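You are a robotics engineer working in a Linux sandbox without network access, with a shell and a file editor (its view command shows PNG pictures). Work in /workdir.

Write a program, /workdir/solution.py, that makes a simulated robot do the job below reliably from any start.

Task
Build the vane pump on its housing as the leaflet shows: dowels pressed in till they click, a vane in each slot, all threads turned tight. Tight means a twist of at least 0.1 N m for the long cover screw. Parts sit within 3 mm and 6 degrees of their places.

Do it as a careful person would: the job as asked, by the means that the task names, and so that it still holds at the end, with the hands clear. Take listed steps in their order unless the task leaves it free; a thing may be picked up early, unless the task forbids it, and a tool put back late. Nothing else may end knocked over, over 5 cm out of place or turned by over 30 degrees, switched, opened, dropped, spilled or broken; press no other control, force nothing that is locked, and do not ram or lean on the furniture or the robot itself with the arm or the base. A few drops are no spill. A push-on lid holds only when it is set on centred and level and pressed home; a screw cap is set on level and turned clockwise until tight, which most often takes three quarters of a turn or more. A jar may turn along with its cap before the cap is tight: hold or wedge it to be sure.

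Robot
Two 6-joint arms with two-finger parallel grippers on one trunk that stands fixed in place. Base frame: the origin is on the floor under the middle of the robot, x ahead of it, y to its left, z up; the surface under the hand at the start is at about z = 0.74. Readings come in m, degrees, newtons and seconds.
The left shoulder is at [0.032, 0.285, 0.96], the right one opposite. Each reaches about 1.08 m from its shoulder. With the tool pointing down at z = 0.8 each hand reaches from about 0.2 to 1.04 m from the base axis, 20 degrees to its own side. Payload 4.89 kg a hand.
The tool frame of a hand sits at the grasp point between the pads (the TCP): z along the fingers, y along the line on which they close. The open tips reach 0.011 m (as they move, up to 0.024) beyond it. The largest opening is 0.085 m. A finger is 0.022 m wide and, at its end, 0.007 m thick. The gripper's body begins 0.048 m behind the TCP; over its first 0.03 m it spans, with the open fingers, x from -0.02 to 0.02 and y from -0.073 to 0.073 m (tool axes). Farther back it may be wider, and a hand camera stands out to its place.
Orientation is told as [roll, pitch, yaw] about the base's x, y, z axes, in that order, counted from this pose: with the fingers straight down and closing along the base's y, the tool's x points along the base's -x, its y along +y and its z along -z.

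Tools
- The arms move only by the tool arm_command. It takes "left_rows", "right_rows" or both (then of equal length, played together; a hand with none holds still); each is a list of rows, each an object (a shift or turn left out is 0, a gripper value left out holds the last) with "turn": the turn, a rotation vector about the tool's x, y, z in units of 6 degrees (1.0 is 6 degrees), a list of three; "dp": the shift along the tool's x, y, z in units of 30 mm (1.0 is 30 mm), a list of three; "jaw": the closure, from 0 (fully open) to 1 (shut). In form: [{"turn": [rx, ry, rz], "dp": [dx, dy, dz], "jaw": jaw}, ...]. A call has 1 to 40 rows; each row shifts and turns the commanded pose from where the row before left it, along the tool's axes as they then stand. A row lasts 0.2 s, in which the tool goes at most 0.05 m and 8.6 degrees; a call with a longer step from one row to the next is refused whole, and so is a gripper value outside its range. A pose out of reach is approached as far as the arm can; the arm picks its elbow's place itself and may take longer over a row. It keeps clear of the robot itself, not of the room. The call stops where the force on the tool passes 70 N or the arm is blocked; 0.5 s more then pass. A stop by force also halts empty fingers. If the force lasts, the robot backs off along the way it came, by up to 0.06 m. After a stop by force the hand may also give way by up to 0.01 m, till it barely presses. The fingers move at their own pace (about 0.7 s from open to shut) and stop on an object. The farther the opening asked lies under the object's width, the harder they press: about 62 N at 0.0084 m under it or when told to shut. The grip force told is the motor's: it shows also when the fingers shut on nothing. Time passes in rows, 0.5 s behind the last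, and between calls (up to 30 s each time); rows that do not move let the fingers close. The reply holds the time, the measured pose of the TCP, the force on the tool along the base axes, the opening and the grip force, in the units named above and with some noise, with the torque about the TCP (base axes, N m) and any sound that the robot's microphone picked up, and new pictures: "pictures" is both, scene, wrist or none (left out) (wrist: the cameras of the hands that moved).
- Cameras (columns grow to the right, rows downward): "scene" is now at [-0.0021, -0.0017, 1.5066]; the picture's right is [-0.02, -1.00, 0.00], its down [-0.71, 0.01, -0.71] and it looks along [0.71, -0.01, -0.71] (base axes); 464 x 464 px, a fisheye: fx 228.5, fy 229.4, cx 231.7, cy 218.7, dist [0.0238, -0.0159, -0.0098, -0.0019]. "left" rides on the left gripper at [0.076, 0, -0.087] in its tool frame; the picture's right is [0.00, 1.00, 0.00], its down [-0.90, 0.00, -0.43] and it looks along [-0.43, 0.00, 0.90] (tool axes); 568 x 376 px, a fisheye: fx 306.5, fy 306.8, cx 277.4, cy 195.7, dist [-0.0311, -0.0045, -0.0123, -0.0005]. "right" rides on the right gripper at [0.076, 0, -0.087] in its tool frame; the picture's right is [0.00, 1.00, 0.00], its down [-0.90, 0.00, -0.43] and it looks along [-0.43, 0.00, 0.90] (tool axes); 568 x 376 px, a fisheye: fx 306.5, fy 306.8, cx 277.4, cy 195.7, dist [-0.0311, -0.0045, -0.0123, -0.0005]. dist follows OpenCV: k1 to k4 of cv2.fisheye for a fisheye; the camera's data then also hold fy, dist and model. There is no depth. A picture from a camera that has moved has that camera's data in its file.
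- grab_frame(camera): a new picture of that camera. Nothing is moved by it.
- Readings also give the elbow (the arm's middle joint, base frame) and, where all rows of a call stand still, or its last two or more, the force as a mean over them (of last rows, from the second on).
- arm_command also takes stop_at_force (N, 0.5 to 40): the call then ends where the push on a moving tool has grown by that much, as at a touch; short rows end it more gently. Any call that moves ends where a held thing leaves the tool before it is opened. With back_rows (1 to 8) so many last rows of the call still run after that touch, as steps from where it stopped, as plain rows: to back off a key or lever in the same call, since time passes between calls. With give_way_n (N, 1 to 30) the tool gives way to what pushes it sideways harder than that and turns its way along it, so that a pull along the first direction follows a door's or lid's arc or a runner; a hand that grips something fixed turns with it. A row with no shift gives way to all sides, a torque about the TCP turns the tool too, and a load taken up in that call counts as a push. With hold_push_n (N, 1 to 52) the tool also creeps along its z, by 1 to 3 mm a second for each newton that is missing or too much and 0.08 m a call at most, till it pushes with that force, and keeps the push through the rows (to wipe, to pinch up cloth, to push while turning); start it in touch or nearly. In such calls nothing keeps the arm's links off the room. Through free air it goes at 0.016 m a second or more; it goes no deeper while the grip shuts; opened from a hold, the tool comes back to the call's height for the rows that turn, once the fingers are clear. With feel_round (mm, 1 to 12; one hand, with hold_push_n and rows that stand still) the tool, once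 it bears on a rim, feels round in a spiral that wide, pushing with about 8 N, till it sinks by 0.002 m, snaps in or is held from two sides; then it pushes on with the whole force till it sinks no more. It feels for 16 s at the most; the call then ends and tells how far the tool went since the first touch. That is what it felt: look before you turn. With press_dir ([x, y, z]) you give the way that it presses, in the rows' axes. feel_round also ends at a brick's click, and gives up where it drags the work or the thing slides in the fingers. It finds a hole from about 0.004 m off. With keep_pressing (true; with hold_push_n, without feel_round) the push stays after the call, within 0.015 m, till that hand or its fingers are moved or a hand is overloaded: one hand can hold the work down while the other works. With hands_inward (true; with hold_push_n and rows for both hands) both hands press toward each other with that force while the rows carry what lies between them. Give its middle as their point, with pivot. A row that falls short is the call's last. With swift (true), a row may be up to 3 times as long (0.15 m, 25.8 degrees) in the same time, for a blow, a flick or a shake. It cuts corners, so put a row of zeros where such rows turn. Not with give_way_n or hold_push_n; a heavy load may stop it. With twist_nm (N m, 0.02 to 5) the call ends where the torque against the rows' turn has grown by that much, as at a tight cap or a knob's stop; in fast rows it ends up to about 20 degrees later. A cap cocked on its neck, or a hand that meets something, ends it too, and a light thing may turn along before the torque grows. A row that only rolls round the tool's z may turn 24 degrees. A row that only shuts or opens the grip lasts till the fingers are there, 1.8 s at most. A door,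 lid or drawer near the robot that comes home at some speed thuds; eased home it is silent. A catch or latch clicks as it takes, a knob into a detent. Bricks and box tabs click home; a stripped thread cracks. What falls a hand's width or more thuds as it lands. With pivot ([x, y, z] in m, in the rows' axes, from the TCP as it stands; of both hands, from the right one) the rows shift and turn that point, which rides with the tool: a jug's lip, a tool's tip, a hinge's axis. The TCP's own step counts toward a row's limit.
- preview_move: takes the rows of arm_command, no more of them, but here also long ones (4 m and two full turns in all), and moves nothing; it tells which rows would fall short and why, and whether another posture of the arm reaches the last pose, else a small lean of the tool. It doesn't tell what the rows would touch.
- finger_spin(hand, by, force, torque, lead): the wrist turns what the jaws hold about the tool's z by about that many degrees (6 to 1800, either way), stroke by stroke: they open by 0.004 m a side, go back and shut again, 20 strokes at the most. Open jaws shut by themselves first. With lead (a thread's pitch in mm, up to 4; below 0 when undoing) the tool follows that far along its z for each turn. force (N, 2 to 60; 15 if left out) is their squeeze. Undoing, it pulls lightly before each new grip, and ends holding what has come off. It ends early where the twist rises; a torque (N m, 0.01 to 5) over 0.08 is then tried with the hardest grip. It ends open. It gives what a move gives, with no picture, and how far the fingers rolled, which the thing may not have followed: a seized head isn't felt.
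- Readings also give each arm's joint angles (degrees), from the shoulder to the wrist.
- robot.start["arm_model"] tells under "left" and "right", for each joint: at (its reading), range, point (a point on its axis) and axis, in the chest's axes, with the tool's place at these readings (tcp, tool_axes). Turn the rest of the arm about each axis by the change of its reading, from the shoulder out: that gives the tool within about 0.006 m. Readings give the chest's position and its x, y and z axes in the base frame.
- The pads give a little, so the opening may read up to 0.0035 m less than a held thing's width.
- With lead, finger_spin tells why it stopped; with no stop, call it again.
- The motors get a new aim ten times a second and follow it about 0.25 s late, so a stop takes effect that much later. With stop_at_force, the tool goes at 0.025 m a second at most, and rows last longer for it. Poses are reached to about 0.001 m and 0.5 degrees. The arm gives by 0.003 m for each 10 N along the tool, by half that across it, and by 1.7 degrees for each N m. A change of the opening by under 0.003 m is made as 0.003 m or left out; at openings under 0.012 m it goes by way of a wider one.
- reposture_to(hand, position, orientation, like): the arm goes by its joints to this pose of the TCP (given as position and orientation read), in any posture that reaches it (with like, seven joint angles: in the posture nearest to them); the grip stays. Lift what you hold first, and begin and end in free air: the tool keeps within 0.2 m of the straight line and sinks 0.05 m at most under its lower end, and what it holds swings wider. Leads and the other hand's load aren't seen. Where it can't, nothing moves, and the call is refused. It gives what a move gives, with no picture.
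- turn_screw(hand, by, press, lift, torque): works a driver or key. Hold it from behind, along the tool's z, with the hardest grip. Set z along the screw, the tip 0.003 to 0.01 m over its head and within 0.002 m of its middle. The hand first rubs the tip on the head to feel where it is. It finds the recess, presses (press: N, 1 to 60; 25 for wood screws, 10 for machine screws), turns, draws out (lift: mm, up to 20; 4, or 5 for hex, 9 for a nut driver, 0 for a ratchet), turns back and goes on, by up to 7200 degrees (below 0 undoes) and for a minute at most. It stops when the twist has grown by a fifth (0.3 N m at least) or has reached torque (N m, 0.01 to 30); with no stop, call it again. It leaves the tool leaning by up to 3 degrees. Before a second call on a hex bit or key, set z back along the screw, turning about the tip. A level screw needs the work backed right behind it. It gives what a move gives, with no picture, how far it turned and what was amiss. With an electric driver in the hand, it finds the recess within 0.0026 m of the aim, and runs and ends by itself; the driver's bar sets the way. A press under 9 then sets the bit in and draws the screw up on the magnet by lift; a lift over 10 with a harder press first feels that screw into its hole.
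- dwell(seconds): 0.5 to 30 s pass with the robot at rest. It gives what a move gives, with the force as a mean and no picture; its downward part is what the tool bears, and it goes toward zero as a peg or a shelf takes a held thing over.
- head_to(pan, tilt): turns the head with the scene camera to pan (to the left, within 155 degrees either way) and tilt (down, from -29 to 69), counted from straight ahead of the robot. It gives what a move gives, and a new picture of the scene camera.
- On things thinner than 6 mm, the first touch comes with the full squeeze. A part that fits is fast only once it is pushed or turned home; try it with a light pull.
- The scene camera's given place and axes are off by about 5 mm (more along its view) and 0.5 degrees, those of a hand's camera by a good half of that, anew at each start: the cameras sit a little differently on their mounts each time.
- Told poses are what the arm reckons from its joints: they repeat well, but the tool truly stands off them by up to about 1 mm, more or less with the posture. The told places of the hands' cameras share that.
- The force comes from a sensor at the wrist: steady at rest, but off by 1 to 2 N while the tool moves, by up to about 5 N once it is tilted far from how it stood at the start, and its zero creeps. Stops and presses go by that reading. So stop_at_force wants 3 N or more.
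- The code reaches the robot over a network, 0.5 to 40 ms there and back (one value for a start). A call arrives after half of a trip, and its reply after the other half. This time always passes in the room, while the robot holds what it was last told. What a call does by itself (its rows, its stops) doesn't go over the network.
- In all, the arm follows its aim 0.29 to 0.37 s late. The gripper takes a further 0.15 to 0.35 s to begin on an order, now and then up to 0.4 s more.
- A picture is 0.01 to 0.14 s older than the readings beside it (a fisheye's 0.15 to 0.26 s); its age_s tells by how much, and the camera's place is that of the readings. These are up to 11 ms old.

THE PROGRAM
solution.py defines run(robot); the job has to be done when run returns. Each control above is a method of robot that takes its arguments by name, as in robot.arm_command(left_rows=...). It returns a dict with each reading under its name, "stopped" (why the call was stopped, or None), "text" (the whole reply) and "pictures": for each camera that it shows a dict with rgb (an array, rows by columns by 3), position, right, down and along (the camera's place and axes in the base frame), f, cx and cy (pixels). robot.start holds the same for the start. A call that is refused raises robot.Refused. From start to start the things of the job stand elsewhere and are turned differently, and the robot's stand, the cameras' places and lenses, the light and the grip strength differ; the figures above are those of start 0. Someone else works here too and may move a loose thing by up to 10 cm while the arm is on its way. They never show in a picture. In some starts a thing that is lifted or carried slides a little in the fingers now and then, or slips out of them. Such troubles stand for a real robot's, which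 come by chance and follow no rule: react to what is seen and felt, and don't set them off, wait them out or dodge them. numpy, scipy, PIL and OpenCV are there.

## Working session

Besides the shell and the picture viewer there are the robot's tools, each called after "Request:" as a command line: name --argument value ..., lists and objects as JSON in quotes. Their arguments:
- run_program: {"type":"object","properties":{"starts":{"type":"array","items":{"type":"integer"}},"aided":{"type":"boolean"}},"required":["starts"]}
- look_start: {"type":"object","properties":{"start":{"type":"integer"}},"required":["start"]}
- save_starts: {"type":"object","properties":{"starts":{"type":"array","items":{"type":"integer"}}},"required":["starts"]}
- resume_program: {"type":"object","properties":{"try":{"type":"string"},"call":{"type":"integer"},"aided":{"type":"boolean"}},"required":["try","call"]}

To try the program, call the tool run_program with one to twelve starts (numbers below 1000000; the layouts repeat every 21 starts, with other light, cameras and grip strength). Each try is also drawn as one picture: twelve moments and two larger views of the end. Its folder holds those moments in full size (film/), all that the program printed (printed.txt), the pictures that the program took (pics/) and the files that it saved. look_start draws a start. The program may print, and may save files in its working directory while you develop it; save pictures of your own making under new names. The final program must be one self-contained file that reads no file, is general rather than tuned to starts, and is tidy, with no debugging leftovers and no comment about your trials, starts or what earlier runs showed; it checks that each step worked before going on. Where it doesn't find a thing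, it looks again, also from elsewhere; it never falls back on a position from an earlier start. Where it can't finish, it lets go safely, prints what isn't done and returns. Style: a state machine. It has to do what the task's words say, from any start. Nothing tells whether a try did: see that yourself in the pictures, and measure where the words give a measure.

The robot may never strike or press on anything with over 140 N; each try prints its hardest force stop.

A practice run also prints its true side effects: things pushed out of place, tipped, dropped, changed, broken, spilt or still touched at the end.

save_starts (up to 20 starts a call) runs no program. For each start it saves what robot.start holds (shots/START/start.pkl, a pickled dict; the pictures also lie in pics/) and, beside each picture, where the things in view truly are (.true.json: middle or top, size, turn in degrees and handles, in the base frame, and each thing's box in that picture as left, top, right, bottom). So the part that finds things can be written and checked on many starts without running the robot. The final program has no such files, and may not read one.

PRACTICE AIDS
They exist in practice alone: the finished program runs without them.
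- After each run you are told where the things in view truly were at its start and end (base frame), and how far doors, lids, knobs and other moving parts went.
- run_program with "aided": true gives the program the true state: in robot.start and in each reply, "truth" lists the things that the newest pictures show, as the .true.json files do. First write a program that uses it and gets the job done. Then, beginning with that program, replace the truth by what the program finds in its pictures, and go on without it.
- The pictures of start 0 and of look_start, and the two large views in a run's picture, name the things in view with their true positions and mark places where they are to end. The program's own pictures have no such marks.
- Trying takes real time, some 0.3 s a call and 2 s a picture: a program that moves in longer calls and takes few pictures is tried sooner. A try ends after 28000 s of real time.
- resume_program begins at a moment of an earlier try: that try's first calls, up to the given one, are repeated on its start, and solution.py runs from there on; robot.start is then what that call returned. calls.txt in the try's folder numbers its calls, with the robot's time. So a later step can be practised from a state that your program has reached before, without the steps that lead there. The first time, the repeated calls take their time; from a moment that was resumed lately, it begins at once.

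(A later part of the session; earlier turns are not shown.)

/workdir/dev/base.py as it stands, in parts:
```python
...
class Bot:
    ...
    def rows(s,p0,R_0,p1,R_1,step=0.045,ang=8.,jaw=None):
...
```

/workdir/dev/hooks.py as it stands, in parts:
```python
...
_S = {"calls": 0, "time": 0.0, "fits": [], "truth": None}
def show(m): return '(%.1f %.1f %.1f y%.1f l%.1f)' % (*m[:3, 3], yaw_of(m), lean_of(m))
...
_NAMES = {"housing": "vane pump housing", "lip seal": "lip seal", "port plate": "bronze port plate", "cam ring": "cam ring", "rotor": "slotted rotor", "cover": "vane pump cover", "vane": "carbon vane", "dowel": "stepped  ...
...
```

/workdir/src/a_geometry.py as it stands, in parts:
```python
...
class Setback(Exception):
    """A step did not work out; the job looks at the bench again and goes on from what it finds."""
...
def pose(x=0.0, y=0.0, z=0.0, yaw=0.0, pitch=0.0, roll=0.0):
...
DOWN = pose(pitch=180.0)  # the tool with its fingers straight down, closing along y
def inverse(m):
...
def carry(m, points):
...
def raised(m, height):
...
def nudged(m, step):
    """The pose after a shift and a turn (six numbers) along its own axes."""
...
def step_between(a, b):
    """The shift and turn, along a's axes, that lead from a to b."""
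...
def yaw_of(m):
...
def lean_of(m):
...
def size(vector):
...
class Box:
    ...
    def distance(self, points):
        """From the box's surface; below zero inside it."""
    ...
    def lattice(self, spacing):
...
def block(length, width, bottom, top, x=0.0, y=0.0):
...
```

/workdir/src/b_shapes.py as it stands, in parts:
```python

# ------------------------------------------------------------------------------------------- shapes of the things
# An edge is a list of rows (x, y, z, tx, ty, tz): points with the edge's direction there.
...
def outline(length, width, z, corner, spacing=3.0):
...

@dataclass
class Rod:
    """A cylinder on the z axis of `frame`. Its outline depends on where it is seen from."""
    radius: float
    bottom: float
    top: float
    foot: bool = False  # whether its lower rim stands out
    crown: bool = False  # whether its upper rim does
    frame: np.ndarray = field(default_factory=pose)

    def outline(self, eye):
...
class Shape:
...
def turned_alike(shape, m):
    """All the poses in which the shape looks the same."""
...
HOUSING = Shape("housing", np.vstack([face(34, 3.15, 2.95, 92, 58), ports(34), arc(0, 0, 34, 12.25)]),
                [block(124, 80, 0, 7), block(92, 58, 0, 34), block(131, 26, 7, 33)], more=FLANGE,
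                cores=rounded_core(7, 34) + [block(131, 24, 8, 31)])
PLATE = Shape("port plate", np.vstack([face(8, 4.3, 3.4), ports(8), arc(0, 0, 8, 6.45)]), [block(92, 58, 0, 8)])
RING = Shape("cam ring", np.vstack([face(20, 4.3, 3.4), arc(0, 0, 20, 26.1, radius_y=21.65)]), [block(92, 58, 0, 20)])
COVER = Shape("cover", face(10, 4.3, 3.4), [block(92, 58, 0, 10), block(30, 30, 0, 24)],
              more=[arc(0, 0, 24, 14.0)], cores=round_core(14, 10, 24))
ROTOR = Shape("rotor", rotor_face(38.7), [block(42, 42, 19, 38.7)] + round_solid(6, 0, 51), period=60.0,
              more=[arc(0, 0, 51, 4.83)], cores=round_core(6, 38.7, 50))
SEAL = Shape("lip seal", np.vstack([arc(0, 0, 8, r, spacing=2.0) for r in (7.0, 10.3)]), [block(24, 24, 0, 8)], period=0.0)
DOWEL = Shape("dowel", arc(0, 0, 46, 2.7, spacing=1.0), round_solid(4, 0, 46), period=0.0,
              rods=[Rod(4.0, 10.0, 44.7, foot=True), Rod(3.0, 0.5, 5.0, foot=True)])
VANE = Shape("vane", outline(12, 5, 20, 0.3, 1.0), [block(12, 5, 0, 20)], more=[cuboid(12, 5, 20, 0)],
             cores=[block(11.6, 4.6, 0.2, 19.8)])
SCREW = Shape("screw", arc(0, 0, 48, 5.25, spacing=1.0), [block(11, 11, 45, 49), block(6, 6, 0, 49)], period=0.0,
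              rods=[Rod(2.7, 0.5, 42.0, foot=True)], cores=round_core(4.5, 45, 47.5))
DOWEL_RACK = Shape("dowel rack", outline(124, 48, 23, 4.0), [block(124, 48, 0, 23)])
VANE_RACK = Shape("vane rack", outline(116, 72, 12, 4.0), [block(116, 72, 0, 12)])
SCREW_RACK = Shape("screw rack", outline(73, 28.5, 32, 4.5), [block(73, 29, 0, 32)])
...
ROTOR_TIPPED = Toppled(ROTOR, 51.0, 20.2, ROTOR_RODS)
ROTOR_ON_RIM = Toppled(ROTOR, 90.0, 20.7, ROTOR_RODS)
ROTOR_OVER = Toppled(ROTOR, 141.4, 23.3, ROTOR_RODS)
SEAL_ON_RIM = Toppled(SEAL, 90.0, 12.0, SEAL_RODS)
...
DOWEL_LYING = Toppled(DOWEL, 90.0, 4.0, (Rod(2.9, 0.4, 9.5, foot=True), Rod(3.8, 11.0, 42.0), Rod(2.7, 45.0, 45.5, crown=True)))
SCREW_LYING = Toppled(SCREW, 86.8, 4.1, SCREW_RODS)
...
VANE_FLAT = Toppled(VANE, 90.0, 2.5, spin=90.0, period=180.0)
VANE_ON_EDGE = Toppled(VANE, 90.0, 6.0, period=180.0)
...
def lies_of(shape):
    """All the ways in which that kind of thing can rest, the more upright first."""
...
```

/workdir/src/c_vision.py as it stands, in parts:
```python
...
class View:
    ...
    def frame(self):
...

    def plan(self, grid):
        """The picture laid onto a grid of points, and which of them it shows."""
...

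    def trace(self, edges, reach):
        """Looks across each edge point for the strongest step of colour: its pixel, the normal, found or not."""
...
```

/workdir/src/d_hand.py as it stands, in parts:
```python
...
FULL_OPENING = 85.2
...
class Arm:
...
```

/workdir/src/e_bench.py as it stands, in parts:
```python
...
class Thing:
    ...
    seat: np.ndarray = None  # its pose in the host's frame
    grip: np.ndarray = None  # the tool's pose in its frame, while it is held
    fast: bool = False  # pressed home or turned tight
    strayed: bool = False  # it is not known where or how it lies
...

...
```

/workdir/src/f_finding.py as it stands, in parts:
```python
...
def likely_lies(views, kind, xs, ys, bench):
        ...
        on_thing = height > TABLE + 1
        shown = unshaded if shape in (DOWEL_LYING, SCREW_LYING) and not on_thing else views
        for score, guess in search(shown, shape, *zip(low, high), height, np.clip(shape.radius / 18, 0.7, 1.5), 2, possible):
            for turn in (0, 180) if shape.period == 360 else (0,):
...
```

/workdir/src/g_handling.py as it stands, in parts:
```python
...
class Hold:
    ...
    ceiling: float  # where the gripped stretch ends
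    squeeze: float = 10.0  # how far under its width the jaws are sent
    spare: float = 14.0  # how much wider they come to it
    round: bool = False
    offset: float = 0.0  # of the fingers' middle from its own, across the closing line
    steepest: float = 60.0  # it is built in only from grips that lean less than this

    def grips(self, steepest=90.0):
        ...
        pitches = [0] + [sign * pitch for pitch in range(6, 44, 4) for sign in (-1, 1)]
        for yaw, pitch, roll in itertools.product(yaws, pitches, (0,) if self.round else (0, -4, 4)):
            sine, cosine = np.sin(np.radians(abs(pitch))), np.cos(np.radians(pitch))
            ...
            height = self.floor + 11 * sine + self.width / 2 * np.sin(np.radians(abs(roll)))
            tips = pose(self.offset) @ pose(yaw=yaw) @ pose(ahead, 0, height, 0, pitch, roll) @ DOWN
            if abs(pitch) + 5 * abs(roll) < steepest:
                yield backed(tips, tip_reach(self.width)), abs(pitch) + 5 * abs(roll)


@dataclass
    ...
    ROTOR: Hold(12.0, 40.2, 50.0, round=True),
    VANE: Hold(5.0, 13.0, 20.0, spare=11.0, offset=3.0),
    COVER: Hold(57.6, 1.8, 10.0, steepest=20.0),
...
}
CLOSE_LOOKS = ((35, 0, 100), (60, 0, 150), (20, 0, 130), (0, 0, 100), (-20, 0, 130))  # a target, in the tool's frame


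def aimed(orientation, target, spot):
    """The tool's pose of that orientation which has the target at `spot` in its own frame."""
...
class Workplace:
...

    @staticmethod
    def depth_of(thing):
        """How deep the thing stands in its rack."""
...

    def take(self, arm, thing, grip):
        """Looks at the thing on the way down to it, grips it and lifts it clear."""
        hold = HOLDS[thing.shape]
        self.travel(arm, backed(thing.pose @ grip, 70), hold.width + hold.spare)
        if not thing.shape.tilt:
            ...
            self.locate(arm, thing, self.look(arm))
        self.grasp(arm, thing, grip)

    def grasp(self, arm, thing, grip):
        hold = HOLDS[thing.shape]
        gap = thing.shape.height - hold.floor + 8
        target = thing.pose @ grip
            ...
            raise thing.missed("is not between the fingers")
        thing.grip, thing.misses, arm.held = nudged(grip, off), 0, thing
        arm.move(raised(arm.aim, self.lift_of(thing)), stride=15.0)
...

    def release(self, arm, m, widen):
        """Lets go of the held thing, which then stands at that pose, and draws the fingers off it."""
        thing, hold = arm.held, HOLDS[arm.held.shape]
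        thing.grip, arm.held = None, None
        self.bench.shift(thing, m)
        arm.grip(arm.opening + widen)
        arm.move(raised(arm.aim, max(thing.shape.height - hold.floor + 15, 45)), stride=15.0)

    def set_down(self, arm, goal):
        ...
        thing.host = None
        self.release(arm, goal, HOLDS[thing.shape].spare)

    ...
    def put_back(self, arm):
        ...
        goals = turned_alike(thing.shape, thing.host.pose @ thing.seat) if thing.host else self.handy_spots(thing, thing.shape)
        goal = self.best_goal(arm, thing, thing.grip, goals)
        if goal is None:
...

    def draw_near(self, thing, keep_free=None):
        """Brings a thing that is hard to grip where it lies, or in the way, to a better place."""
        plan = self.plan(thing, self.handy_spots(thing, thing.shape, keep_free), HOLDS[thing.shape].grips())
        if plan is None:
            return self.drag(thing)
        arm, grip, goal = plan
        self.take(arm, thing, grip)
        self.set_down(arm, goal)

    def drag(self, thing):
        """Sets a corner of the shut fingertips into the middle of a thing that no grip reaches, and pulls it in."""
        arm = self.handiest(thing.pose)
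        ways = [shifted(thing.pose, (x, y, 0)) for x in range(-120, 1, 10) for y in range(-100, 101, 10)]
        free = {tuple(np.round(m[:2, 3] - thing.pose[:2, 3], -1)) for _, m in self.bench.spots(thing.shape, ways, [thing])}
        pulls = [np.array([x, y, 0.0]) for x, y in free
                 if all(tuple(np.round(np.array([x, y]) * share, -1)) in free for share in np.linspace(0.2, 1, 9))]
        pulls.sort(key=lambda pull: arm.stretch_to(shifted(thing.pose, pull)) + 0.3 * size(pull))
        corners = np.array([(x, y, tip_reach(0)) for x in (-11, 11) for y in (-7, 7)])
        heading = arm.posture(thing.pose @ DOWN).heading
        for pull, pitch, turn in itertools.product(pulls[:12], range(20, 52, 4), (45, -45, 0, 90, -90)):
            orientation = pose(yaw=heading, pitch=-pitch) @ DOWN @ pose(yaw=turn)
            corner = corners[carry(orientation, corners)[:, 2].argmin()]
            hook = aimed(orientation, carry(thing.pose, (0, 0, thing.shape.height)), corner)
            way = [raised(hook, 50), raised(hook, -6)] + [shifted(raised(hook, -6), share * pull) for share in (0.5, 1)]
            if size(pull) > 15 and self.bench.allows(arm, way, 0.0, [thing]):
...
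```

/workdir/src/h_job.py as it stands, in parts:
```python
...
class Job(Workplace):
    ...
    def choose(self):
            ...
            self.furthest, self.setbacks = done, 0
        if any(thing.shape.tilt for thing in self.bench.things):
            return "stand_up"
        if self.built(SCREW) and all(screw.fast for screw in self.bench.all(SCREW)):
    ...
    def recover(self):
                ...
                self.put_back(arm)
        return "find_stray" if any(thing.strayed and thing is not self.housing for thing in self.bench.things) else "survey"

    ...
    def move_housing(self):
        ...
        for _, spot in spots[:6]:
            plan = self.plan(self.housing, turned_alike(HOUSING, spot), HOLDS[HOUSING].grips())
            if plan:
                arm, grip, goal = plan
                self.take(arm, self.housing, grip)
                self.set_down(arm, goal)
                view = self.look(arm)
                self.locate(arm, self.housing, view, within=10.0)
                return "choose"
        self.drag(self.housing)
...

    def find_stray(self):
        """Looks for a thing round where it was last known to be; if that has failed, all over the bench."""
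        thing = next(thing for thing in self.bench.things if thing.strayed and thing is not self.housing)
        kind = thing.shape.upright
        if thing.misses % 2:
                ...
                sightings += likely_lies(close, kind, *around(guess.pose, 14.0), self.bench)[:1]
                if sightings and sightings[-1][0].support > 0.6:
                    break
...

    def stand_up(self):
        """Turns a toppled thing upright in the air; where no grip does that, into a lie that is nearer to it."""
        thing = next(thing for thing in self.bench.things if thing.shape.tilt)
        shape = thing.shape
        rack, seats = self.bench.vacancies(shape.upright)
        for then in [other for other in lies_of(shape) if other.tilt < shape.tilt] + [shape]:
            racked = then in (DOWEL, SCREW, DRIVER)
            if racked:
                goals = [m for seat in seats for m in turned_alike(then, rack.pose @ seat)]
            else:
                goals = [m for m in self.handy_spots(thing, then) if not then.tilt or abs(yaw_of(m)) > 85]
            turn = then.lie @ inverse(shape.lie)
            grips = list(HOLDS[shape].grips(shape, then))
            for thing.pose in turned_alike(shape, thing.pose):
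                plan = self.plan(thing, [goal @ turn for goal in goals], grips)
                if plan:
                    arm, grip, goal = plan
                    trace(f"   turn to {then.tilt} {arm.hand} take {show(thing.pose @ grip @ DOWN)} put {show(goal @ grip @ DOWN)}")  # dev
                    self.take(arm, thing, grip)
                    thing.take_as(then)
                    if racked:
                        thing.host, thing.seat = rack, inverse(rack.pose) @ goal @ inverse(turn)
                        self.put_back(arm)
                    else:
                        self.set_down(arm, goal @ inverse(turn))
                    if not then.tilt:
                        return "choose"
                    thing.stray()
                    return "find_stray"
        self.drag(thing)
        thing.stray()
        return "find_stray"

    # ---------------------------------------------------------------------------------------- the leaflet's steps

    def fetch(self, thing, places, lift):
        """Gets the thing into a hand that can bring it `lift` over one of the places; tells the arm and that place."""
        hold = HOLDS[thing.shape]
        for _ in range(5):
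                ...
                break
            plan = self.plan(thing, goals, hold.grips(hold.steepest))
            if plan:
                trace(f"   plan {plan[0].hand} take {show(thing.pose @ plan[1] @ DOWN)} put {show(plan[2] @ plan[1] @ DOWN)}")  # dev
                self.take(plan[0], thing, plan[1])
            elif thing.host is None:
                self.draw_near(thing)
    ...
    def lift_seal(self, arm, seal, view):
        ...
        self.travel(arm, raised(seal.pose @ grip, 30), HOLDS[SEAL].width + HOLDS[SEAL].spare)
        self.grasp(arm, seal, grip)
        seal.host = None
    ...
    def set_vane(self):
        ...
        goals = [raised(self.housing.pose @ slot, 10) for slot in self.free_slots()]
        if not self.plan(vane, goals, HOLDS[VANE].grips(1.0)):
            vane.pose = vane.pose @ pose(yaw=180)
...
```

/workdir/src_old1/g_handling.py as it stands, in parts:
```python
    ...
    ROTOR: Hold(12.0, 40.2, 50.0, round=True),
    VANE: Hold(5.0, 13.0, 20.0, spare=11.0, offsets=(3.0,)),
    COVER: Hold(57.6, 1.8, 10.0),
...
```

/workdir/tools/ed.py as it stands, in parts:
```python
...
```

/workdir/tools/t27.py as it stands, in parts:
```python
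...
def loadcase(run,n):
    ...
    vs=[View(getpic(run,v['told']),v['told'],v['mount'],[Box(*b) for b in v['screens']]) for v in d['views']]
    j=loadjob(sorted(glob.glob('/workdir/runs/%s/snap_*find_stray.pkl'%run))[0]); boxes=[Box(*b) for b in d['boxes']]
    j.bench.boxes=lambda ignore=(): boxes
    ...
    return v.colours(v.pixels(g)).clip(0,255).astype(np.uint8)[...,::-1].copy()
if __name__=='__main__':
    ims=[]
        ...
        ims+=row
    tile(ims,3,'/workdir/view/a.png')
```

```bash
cd /workdir/tools; export OMP_NUM_THREADS=1 OPENBLAS_NUM_THREADS=1; python - <<'E'
from ed import *
sub('f_','''        shown = unshaded if shape in (DOWEL_LYING, SCREW_LYING) and not on_thing else views
''','''        shown = views if on_thing else {DOWEL_LYING: unshaded, SCREW_LYING: views + unshaded}.get(shape, views)
''')
from t27 import *
vs,k,xs,ys,t,b=loadcase('039_start12',16)
print([ (x.frame[:3,3].round(),x.half) for x in b.boxes() if x.distance(np.array([839,19,744.]))<25], b.top[b.cells(np.array([839,19.]))])
tile([v.rgb.clip(0,255).astype(np.uint8)[::-1,::-1,::-1][::2,::2] for v in vs],3,'/workdir/view/a.png')
E
python t28.py near screw | cut -c1-80
```

```text
[] 185.0
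screw
10:6  z753 t80  v3 87 d13.7 y-8 0.42 | ^87 d4.4 y-8 0.34 | 180 d13.9 y-18 0.26
12:6  z744 t86  v3 *87 d0.5 y-14 0.66 | *87 d0.5 y-16 0.41 | 87 d15.7 y-15 0.27
12:14 z765 t178 v3 *180 d0.9 y-36 0.73 | *0 d1.5 y-36 0.52 | 0 d4.4 y-36 0.44
 2:6  z744 t86  v3 *87 d0.5 y13 0.53 | *87 d0.6 y14 0.36 | 87 d14.9 y14 0.16
 2:14 z744 t86  v3 *87 d1.0 y3 0.64 | *87 d0.9 y3 0.38 | 87 d16.6 y3 0.30
 4:6  z744 t86  v3 *87 d0.3 y1 0.58 | *87 d0.5 y1 0.34 | 0 d25.0 y-29 0.27
 4:14 z744 t86  v3 *87 d0.5 y13 0.68 | *87 d0.5 y12 0.42 | 0 d20.8 y-39 0.33
 6:6  z744 t86  v3 *87 d0.4 y13 0.61 | *87 d0.4 y12 0.35 | 87 d13.9 y15 0.27
 8:6  z744 t86  v3 *87 d0.7 y13 0.62 | *87 d0.7 y12 0.39 | 87 d15.1 y12 0.27
```

View /workdir/view/a.png

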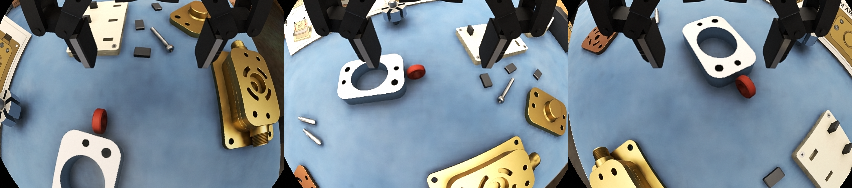

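```bash
cd /workdir/tools; export OMP_NUM_THREADS=1 OPENBLAS_NUM_THREADS=1; cat > t30.py <<'E'
from t27 import *
from multiprocessing import Pool
class Got(Exception): pass
def one(a):
    run,n=a; vs,k,xs,ys,t,b=loadcase(run,n)
    if not vs: return ''
    cache='/tmp/found_%s_%d.pkl'%(run,n)
    if not os.path.exists(cache):
        r=likely_lies(vs,k,xs,ys,b)
        pickle.dump((r[0][0].pose,lies_of(k).index(r[0][1])) if r and r[0][0].support>.45 else None,open(cache,'wb'))
    f=pickle.load(open(cache,'rb'))
    if not f: return f'{run[9:]:>2}:{n:<2} {k.name} not found'
    snaps=sorted(glob.glob('/workdir/runs/%s/snap_*find_stray.pkl'%run))
    js=[loadjob(s) for s in snaps]; j=js[min((n-1)//2,len(js)-1)]
    th=next(x for x in j.bench.things if x.strayed); assert th.shape is k,(run,n)
    th.shape=lies_of(k)[f[1]]; th.pose=pose(*f[0][:3,3],yaw_of(f[0])); th.strayed=False
    def take(arm,thing,grip): raise Got(f'{arm.hand} lean {lean_of(thing.pose@grip):.0f} '+LAST[0])
    def drag(thing): raise Got('---- DRAG')
    j.take=take; j.drag=drag; t0=time.time(); LAST[0]=''
    try:
        if th.shape.tilt: j.stand_up()
        elif k is VANE:
            p=j.plan(th,[pose(740,-50,790,y) for y in range(0,360,60)],HOLDS[k].grips(60)); raise Got('upright '+str(p is not None))
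        else: raise Got('upright')
    except (Got,Setback) as e: out=str(e)
    gap=min((x.distance(np.vstack([y.lattice(3) for y in th.boxes()])+(0,0,.5)).min(),o.shape.name) for o in j.bench.things if o is not th and o.stands for x in o.boxes())
    return f'{run[9:]:>2}:{n:<2} {k.name} {th.shape.tilt:.0f}/{th.shape.height:.0f} {t[0]} gap {gap[0]:.0f} {gap[1]}: {out[:60]} {time.time()-t0:.0f}s'
LAST=['']
import lib
def tr(x): LAST[0]=x.strip()[:13]
lib.trace=tr
if __name__=='__main__':
    for kind in sys.argv[1:]:
        with Pool(2) as p: print('\n'.join(p.map(one,list(cases(kind,True)))))
E
python t30.py dowel screw vane 'lip seal' rotor
```

```text
10:2  dowel 90/8 [844, 67, 744] gap 54 cam ring: right lean 44 turn to 0.0 r 0s
10:10 dowel 90/8 [858, 142, 744] gap 42 cam ring: left lean 44 turn to 0.0 l 0s
12:2  dowel 90/8 [868, 208, 744] gap 44 cam ring: left lean 44 turn to 0.0 l 0s
12:10 dowel 90/8 [840, 197, 744] gap 46 port plate: left lean 44 turn to 0.0 l 0s
 2:2  dowel 90/8 [834, 328, 744] gap 4 rotor: left lean 0 turn to 90.0  2s
 2:10 dowel 90/8 [825, 338, 744] gap 6 dowel rack: left lean 0 turn to 90.0  1s
 4:2  dowel 90/8 [817, 233, 744] gap 33 rotor: left lean 44 turn to 0.0 l 0s
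 4:10 dowel 90/8 [845, 294, 744] gap 18 rotor: ---- DRAG 3s
 6:2  dowel 90/8 [836, 113, 744] gap 10 rotor: left lean 0 turn to 90.0  2s
 6:10 dowel 90/8 [860, 188, 744] gap 3 port plate: left lean 4 turn to 90.0  2s
 8:2  dowel 90/8 [840, 130, 744] gap 13 port plate: right lean 44 turn to 0.0 r 0s
 8:10 dowel 90/8 [805, 65, 744] gap 61 rotor: right lean 44 turn to 0.0 r 0s
10:6  screw not found
12:6  screw 87/11 [823, -89, 744] gap 27 cover: right lean 44 turn to 0.0 r 0s
12:14 screw 180/49 [923, -320, 765] gap 8 driver's stand: right lean 32 turn to 86.8  0s
 2:6  screw 87/11 [789, -35, 744] gap 26 vane rack: left lean 44 turn to 0.0 l 0s
 2:14 screw 87/11 [814, -199, 744] gap 18 screw rack: right lean 44 turn to 0.0 r 0s
 4:6  screw 87/11 [832, -149, 744] gap -2 vane rack: ---- DRAG 1s
 4:14 screw 87/11 [743, -152, 744] gap 8 housing: ---- DRAG 1s
 6:6  screw 87/11 [827, -222, 744] gap 28 vane rack: right lean 20 turn to 0.0 r 0s
 8:6  screw 87/11 [767, -170, 744] gap 37 vane rack: right lean 44 turn to 0.0 r 0s
10:4  vane 90/5 [881, -177, 753] gap 0 vane rack: right lean 16 turn to 90.0  1s
10:8  vane 90/5 [900, -227, 753] gap 0 vane rack: right lean 16 turn to 90.0  1s
10:12 vane not found
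10:14 vane 0/20 [898, -147, 750] gap 10 vane rack: upright True 0s
12:4  vane 90/5 [846, -65, 742] gap 17 vane rack: right lean 44 turn to 0.0 r 0s
12:8  vane 90/5 [852, -117, 742] gap 14 vane rack: ---- DRAG 2s
12:12 vane 90/5 [826, -168, 742] gap 24 cover: right lean 44 turn to 0.0 r 0s
12:18 vane not found
 2:4  vane 90/5 [757, -43, 742] gap 18 housing: left lean 0 turn to 90.0  1s
 2:8  vane 90/5 [744, -78, 742] gap 24 cover: left lean 0 turn to 90.0  1s
 2:12 vane 90/5 [810, -92, 742] gap 2 vane rack: left lean 44 turn to 0.0 l 0s
 2:18 vane 90/12 [836, 10, 746] gap 14 vane rack: left lean 8 turn to 90.0  1s
 4:4  vane 90/5 [796, -33, 742] gap 1 cover: ---- DRAG 1s
 4:8  vane 0/20 [782, -80, 750] gap 35 vane rack: upright True 0s
 4:12 vane 90/5 [766, -143, 742] gap 44 housing: left lean 44 turn to 0.0 l 0s
 4:18 vane 90/12 [878, -34, 757] gap 0 vane rack: ---- DRAG 1s
 6:4  vane 90/12 [894, -126, 757] gap 0 vane rack: ---- DRAG 1s
 6:8  vane 0/20 [826, -128, 750] gap 41 vane rack: upright True 0s
 6:12 vane 90/5 [845, -119, 742] gap 18 vane rack: left lean 44 turn to 0.0 l 0s
 6:16 vane 90/5 [912, -116, 753] gap 0 vane rack: left lean 44 turn to 0.0 l 0s
 8:4  vane 90/5 [831, -137, 742] gap 17 vane rack: right lean 4 turn to 90.0  1s
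 8:8  vane 90/12 [704, -205, 746] gap 86 housing: left lean 52 turn to 0.0 l 0s
 8:12 vane 90/5 [749, -248, 742] gap 65 vane rack: right lean 44 turn to 0.0 r 0s
 8:16 vane 90/5 [843, -145, 746] gap 17 vane rack: right lean 4 turn to 90.0  1s
12:16 lip seal not found
 2:16 lip seal 0/8 [911, 437, 744] gap 5 dowel rack: upright 0s
 4:16 lip seal 0/8 [699, -39, 744] gap -4 cover: upright 0s
 6:14 lip seal 90/24 [807, 48, 752] gap -5 rotor: ---- DRAG 1s
 8:14 lip seal 0/8 [725, 211, 744] gap 28 rotor: upright 0s
10:16 rotor 141/47 [771, 315, 763] gap 96 dowel rack: left lean 24 turn to 90.0  1s
12:20 rotor 90/42 [881, -15, 761] gap 25 vane rack: right lean 18 turn to 51.0  1s
 2:20 rotor 141/47 [784, 262, 763] gap 70 cam ring: left lean 24 turn to 90.0  1s
 4:20 rotor 51/45 [774, 109, 760] gap 56 cover: left lean 24 turn to 0.0 l 1s
 6:18 rotor 51/45 [728, 156, 760] gap 13 cam ring: left lean 24 turn to 0.0 l 1s
```

```bash
cd /workdir/tools; cat > e1.py <<'E'
from ed import *
sub('g_','''    offset: float = 0.0  # of the fingers' middle from its own, across the closing line
''','''    turn: float = 0.0  # of the closing line from its y axis
    offsets: tuple = (0.0,)  # of the fingers' middle from its own, across the closing line
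''')
sub('g_','''        for yaw, pitch, roll in itertools.product(yaws, pitches, (0,) if self.round else (0, -4, 4)):''','''        for offset, yaw, pitch, roll in itertools.product(self.offsets, yaws, pitches, (0,) if self.round else (0, -4, 4)):''')
sub('g_','''tips = pose(self.offset) @ pose(yaw=yaw) @ pose(ahead''','''tips = pose(yaw=self.turn) @ pose(offset, yaw=yaw) @ pose(ahead''')
sub('g_','''abs(pitch) + 5 * abs(roll)


@dataclass''','''abs(pitch) + 5 * abs(roll) + abs(offset)


@dataclass''')
sub('g_','''    squeeze: float = 10.0
    spare: float = 14.0

    def grips(self, shape''','''    squeeze: float = 10.0
    spare: float = 8.0

    def grips(self, shape''')
sub('g_','spare=11.0, offset=3.0','spare=11.0, offsets=(3.0,)')
sub('g_','''CLOSE_LOOKS =''','''OTHER_HOLDS = {  # to draw a toppled thing, as it lies, away from a neighbour
    **{shape: Hold(41.6, 14.0, 28.0, spare=8.0, steepest=35.0) for shape in (ROTOR_TIPPED, ROTOR_ON_RIM, ROTOR_OVER)},
    **{shape: Hold(length, floor, floor + 7, spare=7.0, turn=90.0, offsets=(0.0, 8.0, -8.0), steepest=12.0)
       for shape, length, floor in ((DOWEL_LYING, 46.0, 0.8), (SCREW_LYING, 49.0, 0.8), (VANE_FLAT, 20.0, 0.8),
                                    (VANE_ON_EDGE, 20.0, 4.0), (SEAL_ON_RIM, 8.0, 12.0))},
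}
CLOSE_LOOKS =''')
sub('g_','''def aimed(''','''@dataclass
class Plan:
    """How a thing gets to a goal."""
    arm: Arm
    hold: Hold
    grip: np.ndarray  # the tool's pose in the thing's frame
    goal: np.ndarray = None


def aimed(''')
between('g_','    def plan(self','    @staticmethod\n    def depth_of','''    def plan(self, thing, goals, hold, grips):
        """The easiest way to get the thing to one of the goals by one of the grips, or None."""
        options = []
        for arm, (grip, cost) in itertools.product(self.arms, grips):
            posture = arm.posture(thing.pose @ grip)
            if posture.possible:
                cost += 0.04 * abs(posture.twist) + 0.1 * max(posture.stretch - 740, 0)
                options.append((cost, len(options), arm, grip))
        for _, _, arm, grip in sorted(options):
            take = thing.pose @ grip
            way = [take, raised(take, 25), raised(take, self.lift_of(thing)), backed(take, 70)]
            if self.bench.allows(arm, way, hold.width + hold.spare, [thing]):
                goal = self.best_goal(arm, thing, grip, hold.width, goals, spare=1.5)
                if goal is not None:
                    return Plan(arm, hold, grip, goal)
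        return None

    def best_goal(self, arm, thing, grip, opening, goals, spare=0.0):
        """That one of the goals which the arm gets to with its wrist turned least, or None."""
        for goal in sorted(goals, key=lambda m: abs(arm.posture(m @ grip).twist)):
            way = [raised(goal @ grip, height) for height in (0, 30, 70)]
            if (all(arm.posture(m).stretch < LONGEST_STRETCH - 3 * spare for m in way)
                    and self.bench.allows(arm, way, opening + 6, [thing], margin=spare - 2.5)):
                return goal
        return None

''')
sub('g_','''    def take(self, arm, thing, grip):
        """Looks at the thing on the way down to it, grips it and lifts it clear."""
        hold = HOLDS[thing.shape]
''','''    def take(self, thing, plan):
        """Looks at the thing on the way down to it, grips it and lifts it clear."""
        arm, hold, grip = plan.arm, plan.hold, plan.grip
''')
sub('g_','''        self.grasp(arm, thing, grip)

    def grasp(self, arm, thing, grip):
        hold = HOLDS[thing.shape]
''','''        self.grasp(thing, plan)

    def grasp(self, thing, plan):
        arm, hold, grip = plan.arm, plan.hold, plan.grip
''')
sub('g_','''thing.grip, thing.misses, arm.held = nudged(grip, off), 0, thing''','''thing.hold, thing.grip, thing.misses, arm.held = hold, nudged(grip, off), 0, thing''')
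sub('g_','''    def release(self, arm, m, widen):
        """Lets go of the held thing, which then stands at that pose, and draws the fingers off it."""
        thing, hold = arm.held, HOLDS[arm.held.shape]
''','''    def release(self, arm, m, widen):
        """Lets go of the held thing, which then stands at that pose, and draws the fingers off it."""
        thing = arm.held
''')
sub('g_','thing.shape.height - hold.floor + 15, 45','thing.shape.height - thing.hold.floor + 15, 45')
sub('g_','HOLDS[thing.shape].spare)','max(thing.hold.spare, 11.0))',count=2)
sub('g_','self.best_goal(arm, thing, thing.grip, goals)','self.best_goal(arm, thing, thing.grip, thing.hold.width, goals)')
between('g_','    def draw_near','    def drag','''    def draw_near(self, thing, keep_free=None):
        """Brings a thing that is hard to grip where it lies, or in the way, to a better place."""
        hold = HOLDS[thing.shape]
        plan = self.plan(thing, self.handy_spots(thing, thing.shape, keep_free), hold, hold.grips())
        if plan:
            self.take(thing, plan)
            self.set_down(plan.arm, plan.goal)
        elif keep_free is not None or not self.make_room(thing):
            self.drag(thing)

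    def make_room(self, thing):
        """Moves a loose neighbour that crowds the thing out of the fingers' way. False if there is none."""
        def gap(other):
            return min(box.distance(thing.pose[:3, 3]) for box in other.boxes()) - thing.shape.radius

        loose = [other for other in self.bench.things
                 if other.shape in LOOSE[1:] and other is not thing and other.host is None and other.stands]
        for other in sorted(loose, key=gap):
            if gap(other) < 25 and other.pose[2, 3] > thing.pose[2, 3] - 3:
                self.draw_near(other, keep_free=thing.pose)
                return True
        return False

''')
sub('e_','''    grip: np.ndarray = None  # the tool's pose in its frame, while it is held
''','''    hold: "Hold" = None  # how it was last taken
    grip: np.ndarray = None  # the tool's pose in its frame, while it is held
''')
sub('h_','''            plan = self.plan(self.housing, turned_alike(HOUSING, spot), HOLDS[HOUSING].grips())
            if plan:
                arm, grip, goal = plan
                self.take(arm, self.housing, grip)
                self.set_down(arm, goal)
                view = self.look(arm)
                self.locate(arm, self.housing, view, within=10.0)
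''','''            plan = self.plan(self.housing, turned_alike(HOUSING, spot), HOLDS[HOUSING], HOLDS[HOUSING].grips())
            if plan:
                self.take(self.housing, plan)
                self.set_down(plan.arm, plan.goal)
                self.locate(plan.arm, self.housing, self.look(plan.arm), within=10.0)
''')
between('h_','    def stand_up','    # ------------------------------------------------------------------------------------'[:20]+'--------------------------------------------------------------------- the leaflet' if False else "    # ---------------------------------------------------------------------------------------- the leaflet's",'''    def stand_up(self):
        """Turns a toppled thing upright in the air. Where no grip does that, it is turned into a lie that is nearer to
        upright, or laid in a better place."""
        thing = next(thing for thing in self.bench.things if thing.shape.tilt)
        shape = thing.shape
        rack, seats = self.bench.vacancies(shape.upright)
        ways = [(then, HOLDS[shape], list(HOLDS[shape].grips(shape, then)))
                for then in [other for other in lies_of(shape) if other.tilt < shape.tilt] + [shape]]
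        if shape in OTHER_HOLDS:
            ways.append((shape, OTHER_HOLDS[shape], list(OTHER_HOLDS[shape].grips(OTHER_HOLDS[shape].steepest))))
        for then, hold, grips in ways:
            racked = then in (DOWEL, SCREW)
            if racked:
                goals = [m for seat in seats for m in turned_alike(then, rack.pose @ seat)]
            else:
                goals = [m for m in self.handy_spots(thing, then) if not then.tilt or abs(yaw_of(m)) > 85]
            turn = then.lie @ inverse(shape.lie)
            for thing.pose in turned_alike(shape, thing.pose):
                plan = self.plan(thing, [goal @ turn for goal in goals], hold, grips)
                if plan:
                    trace(f"   turn to {then.tilt} by {hold.width} {plan.arm.hand} take {show(thing.pose @ plan.grip @ DOWN)} put {show(plan.goal @ plan.grip @ DOWN)}")  # dev
                    self.take(thing, plan)
                    thing.take_as(then)
                    if racked:
                        thing.host, thing.seat = rack, inverse(rack.pose) @ plan.goal @ inverse(turn)
                        self.put_back(plan.arm)
                    else:
                        self.set_down(plan.arm, plan.goal @ inverse(turn))
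                    if then.tilt:
                        thing.stray()
                    return "choose"
        made_room = self.make_room(thing)
        thing.stray()
        if not made_room:
            raise Setback(f"no grip gets at the {shape.name}")
        return "choose"

''')
sub('h_','''        if any(thing.shape.tilt for thing in self.bench.things):
''','''        if self.strays():
            return "find_stray"
        if any(thing.shape.tilt for thing in self.bench.things):
''')
sub('h_','''        return "find_stray" if any(thing.strayed and thing is not self.housing for thing in self.bench.things) else "survey"''','''        return "find_stray" if self.strays() else "survey"''')
sub('h_','''    def find_stray(self):''','''    def strays(self):
        return [thing for thing in self.bench.things if thing.strayed and thing is not self.housing]

    def find_stray(self):''')
sub('h_','''        thing = next(thing for thing in self.bench.things if thing.strayed and thing is not self.housing)
''','''        thing = self.strays()[0]
''')
sub('h_','self.best_goal(arm, thing, thing.grip, goals)','self.best_goal(arm, thing, thing.grip, thing.hold.width, goals)')
sub('h_','''            plan = self.plan(thing, goals, hold.grips(hold.steepest))
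            if plan:
                trace(f"   plan {plan[0].hand} take {show(thing.pose @ plan[1] @ DOWN)} put {show(plan[2] @ plan[1] @ DOWN)}")  # dev
                self.take(plan[0], thing, plan[1])
''','''            plan = self.plan(thing, goals, hold, hold.grips(hold.steepest))
            if plan:
                trace(f"   plan {plan.arm.hand} take {show(thing.pose @ plan.grip @ DOWN)} put {show(plan.goal @ plan.grip @ DOWN)}")  # dev
                self.take(thing, plan)
''')
sub('h_','self.grasp(arm, seal, grip)','self.grasp(seal, Plan(arm, HOLDS[SEAL], grip))')
sub('h_','self.plan(vane, goals, HOLDS[VANE].grips(1.0))','self.plan(vane, goals, HOLDS[VANE], HOLDS[VANE].grips(1.0))')
sub('h_','sightings[-1][0].support > 0.6','sightings[-1][0].support > 0.55')
sub('b_','''VANE_RACK = Shape("vane rack", outline(116, 72, 12, 4.0), [block(116, 72, 0, 12)])''','''VANE_RACK = Shape("vane rack", outline(116, 72, 11, 4.0), [block(116, 72, 0, 11)])''')
E
python e1.py; sed -i "s/def take(arm,thing,grip): raise Got(f'{arm.hand} lean {lean_of(thing.pose@grip):.0f} '+LAST\[0\])/def take(thing,p): raise Got(f'{thing.shape.name} lean {lean_of(thing.pose@p.grip):.0f} '+LAST[0])/; s/HOLDS\[k\].grips(60)/HOLDS[k],HOLDS[k].grips(60)/; s/x.strip()\[:13\]/x.strip()[:21]/" t30.py;  export OMP_NUM_THREADS=1 OPENBLAS_NUM_THREADS=1; rm /tmp/found_*; python t30.py dowel screw vane 'lip seal' rotor | grep -v -E 'turn to 0.0|upright'
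```

```text
 2:2  dowel 90/8 [834, 328, 744] gap 4 rotor: toppled dowel lean 0 turn to 90.0 by 8.0 l 2s
 2:10 dowel 90/8 [825, 338, 744] gap 6 dowel rack: toppled dowel lean 0 turn to 90.0 by 8.0 l 1s
 4:10 dowel 90/8 [845, 294, 744] gap 18 rotor: toppled dowel lean 9 turn to 90.0 by 8.0 l 1s
 6:2  dowel 90/8 [836, 113, 744] gap 10 rotor: toppled dowel lean 0 turn to 90.0 by 8.0 l 2s
 6:10 dowel 90/8 [860, 188, 744] gap 3 port plate: toppled dowel lean 0 turn to 90.0 by 8.0 l 2s
10:6  screw not found
12:14 screw 180/49 [923, -320, 765] gap 8 driver's stand: toppled screw lean 32 turn to 86.8 by 5.6 r 0s
 4:6  screw 87/11 [832, -149, 744] gap -2 vane rack: toppled screw lean 0 turn to 86.8 by 49.0  2s
10:12 vane not found
12:8  vane 90/5 [852, -117, 742] gap 14 vane rack: toppled vane lean 0 turn to 90.0 by 20.0  2s
12:18 vane not found
 2:4  vane 90/5 [757, -43, 742] gap 18 housing: toppled vane lean 0 turn to 90.0 by 12.0  1s
 2:8  vane 90/5 [744, -78, 742] gap 24 cover: toppled vane lean 0 turn to 90.0 by 12.0  1s
 2:18 vane 90/12 [836, 10, 746] gap 14 vane rack: toppled vane lean 0 turn to 90.0 by 5.0 r 1s
 4:4  vane 90/5 [796, -33, 742] gap 1 cover: toppled vane lean 32 turn to 90.0 by 12.0  1s
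 8:4  vane 90/5 [831, -137, 742] gap 17 vane rack: toppled vane lean 4 turn to 90.0 by 12.0  1s
 8:16 vane 90/5 [843, -145, 746] gap 17 vane rack: toppled vane lean 4 turn to 90.0 by 12.0  1s
12:16 lip seal not found
 6:14 lip seal 90/24 [807, 48, 752] gap -5 rotor: rotor lean 0  2s
10:16 rotor 141/47 [771, 315, 763] gap 96 dowel rack: toppled rotor lean 24 turn to 90.0 by 12.0  2s
12:20 rotor 90/42 [881, -15, 761] gap 25 vane rack: toppled rotor lean 18 turn to 51.0 by 12.0  1s
 2:20 rotor 141/47 [784, 262, 763] gap 70 cam ring: toppled rotor lean 24 turn to 90.0 by 12.0  2s
```

```bash
cd /workdir; cat > dev/x9.py <<'E'
# drop practice in whole runs: CHANCE = {kind: probability per lift}
import random as _random
_rng = _random.Random()
_seen = []
_alook = Arm.look
def _al(self):
    v = _alook(self); _seen[:] = (_S["truth"] or []) + _seen[:60]; return v
Arm.look = _al
def _truths(kind, pool=None):
    return [(np.round(1000 * np.array(t["centre"])).astype(int).tolist(), t["yaw"], t["tilt"]) for t in (pool or _S["truth"] or []) if t["name"] == _NAMES[kind.name]]
_found = Job.found
def _fd(self, thing, m):
    c = carry(m @ thing.shape.lie, (0, 0, thing.shape.upright.height / 2))
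    ts = sorted(_truths(thing.shape.upright), key=lambda t: size(np.array(t[0]) - c))
    trace(f"   FOUND {thing.shape.name} {thing.shape.tilt} {np.round(c, 1)} yaw {yaw_of(m):.0f} host {thing.host and thing.host.shape.name} truth {ts[:1]}")
    return _found(self, thing, m)
Job.found = _fd
_likely = likely_lies
def likely_lies(views, kind, xs, ys, bench):
    r = _likely(views, kind, xs, ys, bench); boxes = bench.boxes()
    _S["n"] = _S.get("n", 0) + 1
    d = dict(kind=kind.name, xs=xs, ys=ys, boxes=[(b.frame, b.half) for b in boxes], truth=_truths(kind),
             views=[dict(told=v.told, mount=v.mount, screens=[(b.frame, b.half) for b in v.screens]) for v in views])
    _pickle.dump(d, open("lies_%02d.pkl" % _S["n"], "wb"))
    trace(f"      lies {_S['n']}: " + "; ".join(f"{s.tilt:.0f} ({m.pose[0,3]:.0f} {m.pose[1,3]:.0f} {m.pose[2,3]:.0f} y{yaw_of(m.pose):.0f}) {m.support:.2f}" for m, s in r[:3])
          + f" truth {[t for t in d['truth'] if t[2] > 3 or kind not in (VANE, DOWEL, SCREW)]}")
    return r
_grasp = Workplace.grasp
def _gr(self, thing, plan):
    _S["fuse"] = None
    if not thing.shape.tilt and not getattr(thing, "was_dropped", 0) and _S.get("drops", 0) < MOST_DROPS and _rng.random() < CHANCE.get(thing.shape, 0):
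        _S["fuse"] = _rng.randint(3, 15)
    return _grasp(self, thing, plan)
Workplace.grasp = _gr
_play = Arm.play
def _pl(self, way, opening=None, **options):
    if self.held and _S.get("fuse") is not None:
        k = _S["fuse"]
        if k >= len(way): _S["fuse"] = max(k - len(way) - 2, 0)
        else:
            _S["fuse"] = None; _S["drops"] = _S.get("drops", 0) + 1; self.held.was_dropped = 1; rows = []
            for m in (way + way[-1:] * 4)[:k + 3]:
                step = step_between(self.aim, m); rows.append({"dp": (step[:3] / 30).tolist(), "turn": (step[3:] / 6).tolist()}); self.aim = m
            rows[k]["jaw"] = float(1 - (self.held.hold.width + 6) / FULL_OPENING)
            trace(f"-- DROP {self.held.shape.name} row {k} of {len(way)}")
            r = self.robot.arm_command(**{f"{self.hand}_rows": rows}); r[f"{self.hand}_gripper_force"] = 0.0; r["stopped"] = "dropped"
            return self.take_note(r)
    return _play(self, way, opening, **options)
Arm.play = _pl
_S["most"] = 1500
E
cat > dev/p.py <<'E'
MOST_DROPS=6; CHANCE={HOUSING:.15,SEAL:.4,DOWEL:.45,PLATE:.25,RING:.25,ROTOR:.4,VANE:.25,COVER:.3,SCREW:.6}
E
cat > tools/sd.sh <<'E'
#!/bin/bash
for d in /workdir/runs/$1_start*; do echo "--- $(basename $d): $(grep '==' $d/log.txt | tail -1 | cut -c1-50) | $(tail -1 $d/printed.txt | cut -c1-150)"; grep -E 'DROP|FOUND|!!|Error|\[arm_command\] [^N]' $d/log.txt | grep -v 'has left the fingers' | sed -E 's/ #-?[0-9]+ +/ /; s/toppled //; s/host None //' | cut -c1-${W:-130} | head -${N:-22}; done
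E
chmod +x tools/sd.sh; ./build.py dev +dev/p.py +dev/x9.py
```

```text
(no output)
```

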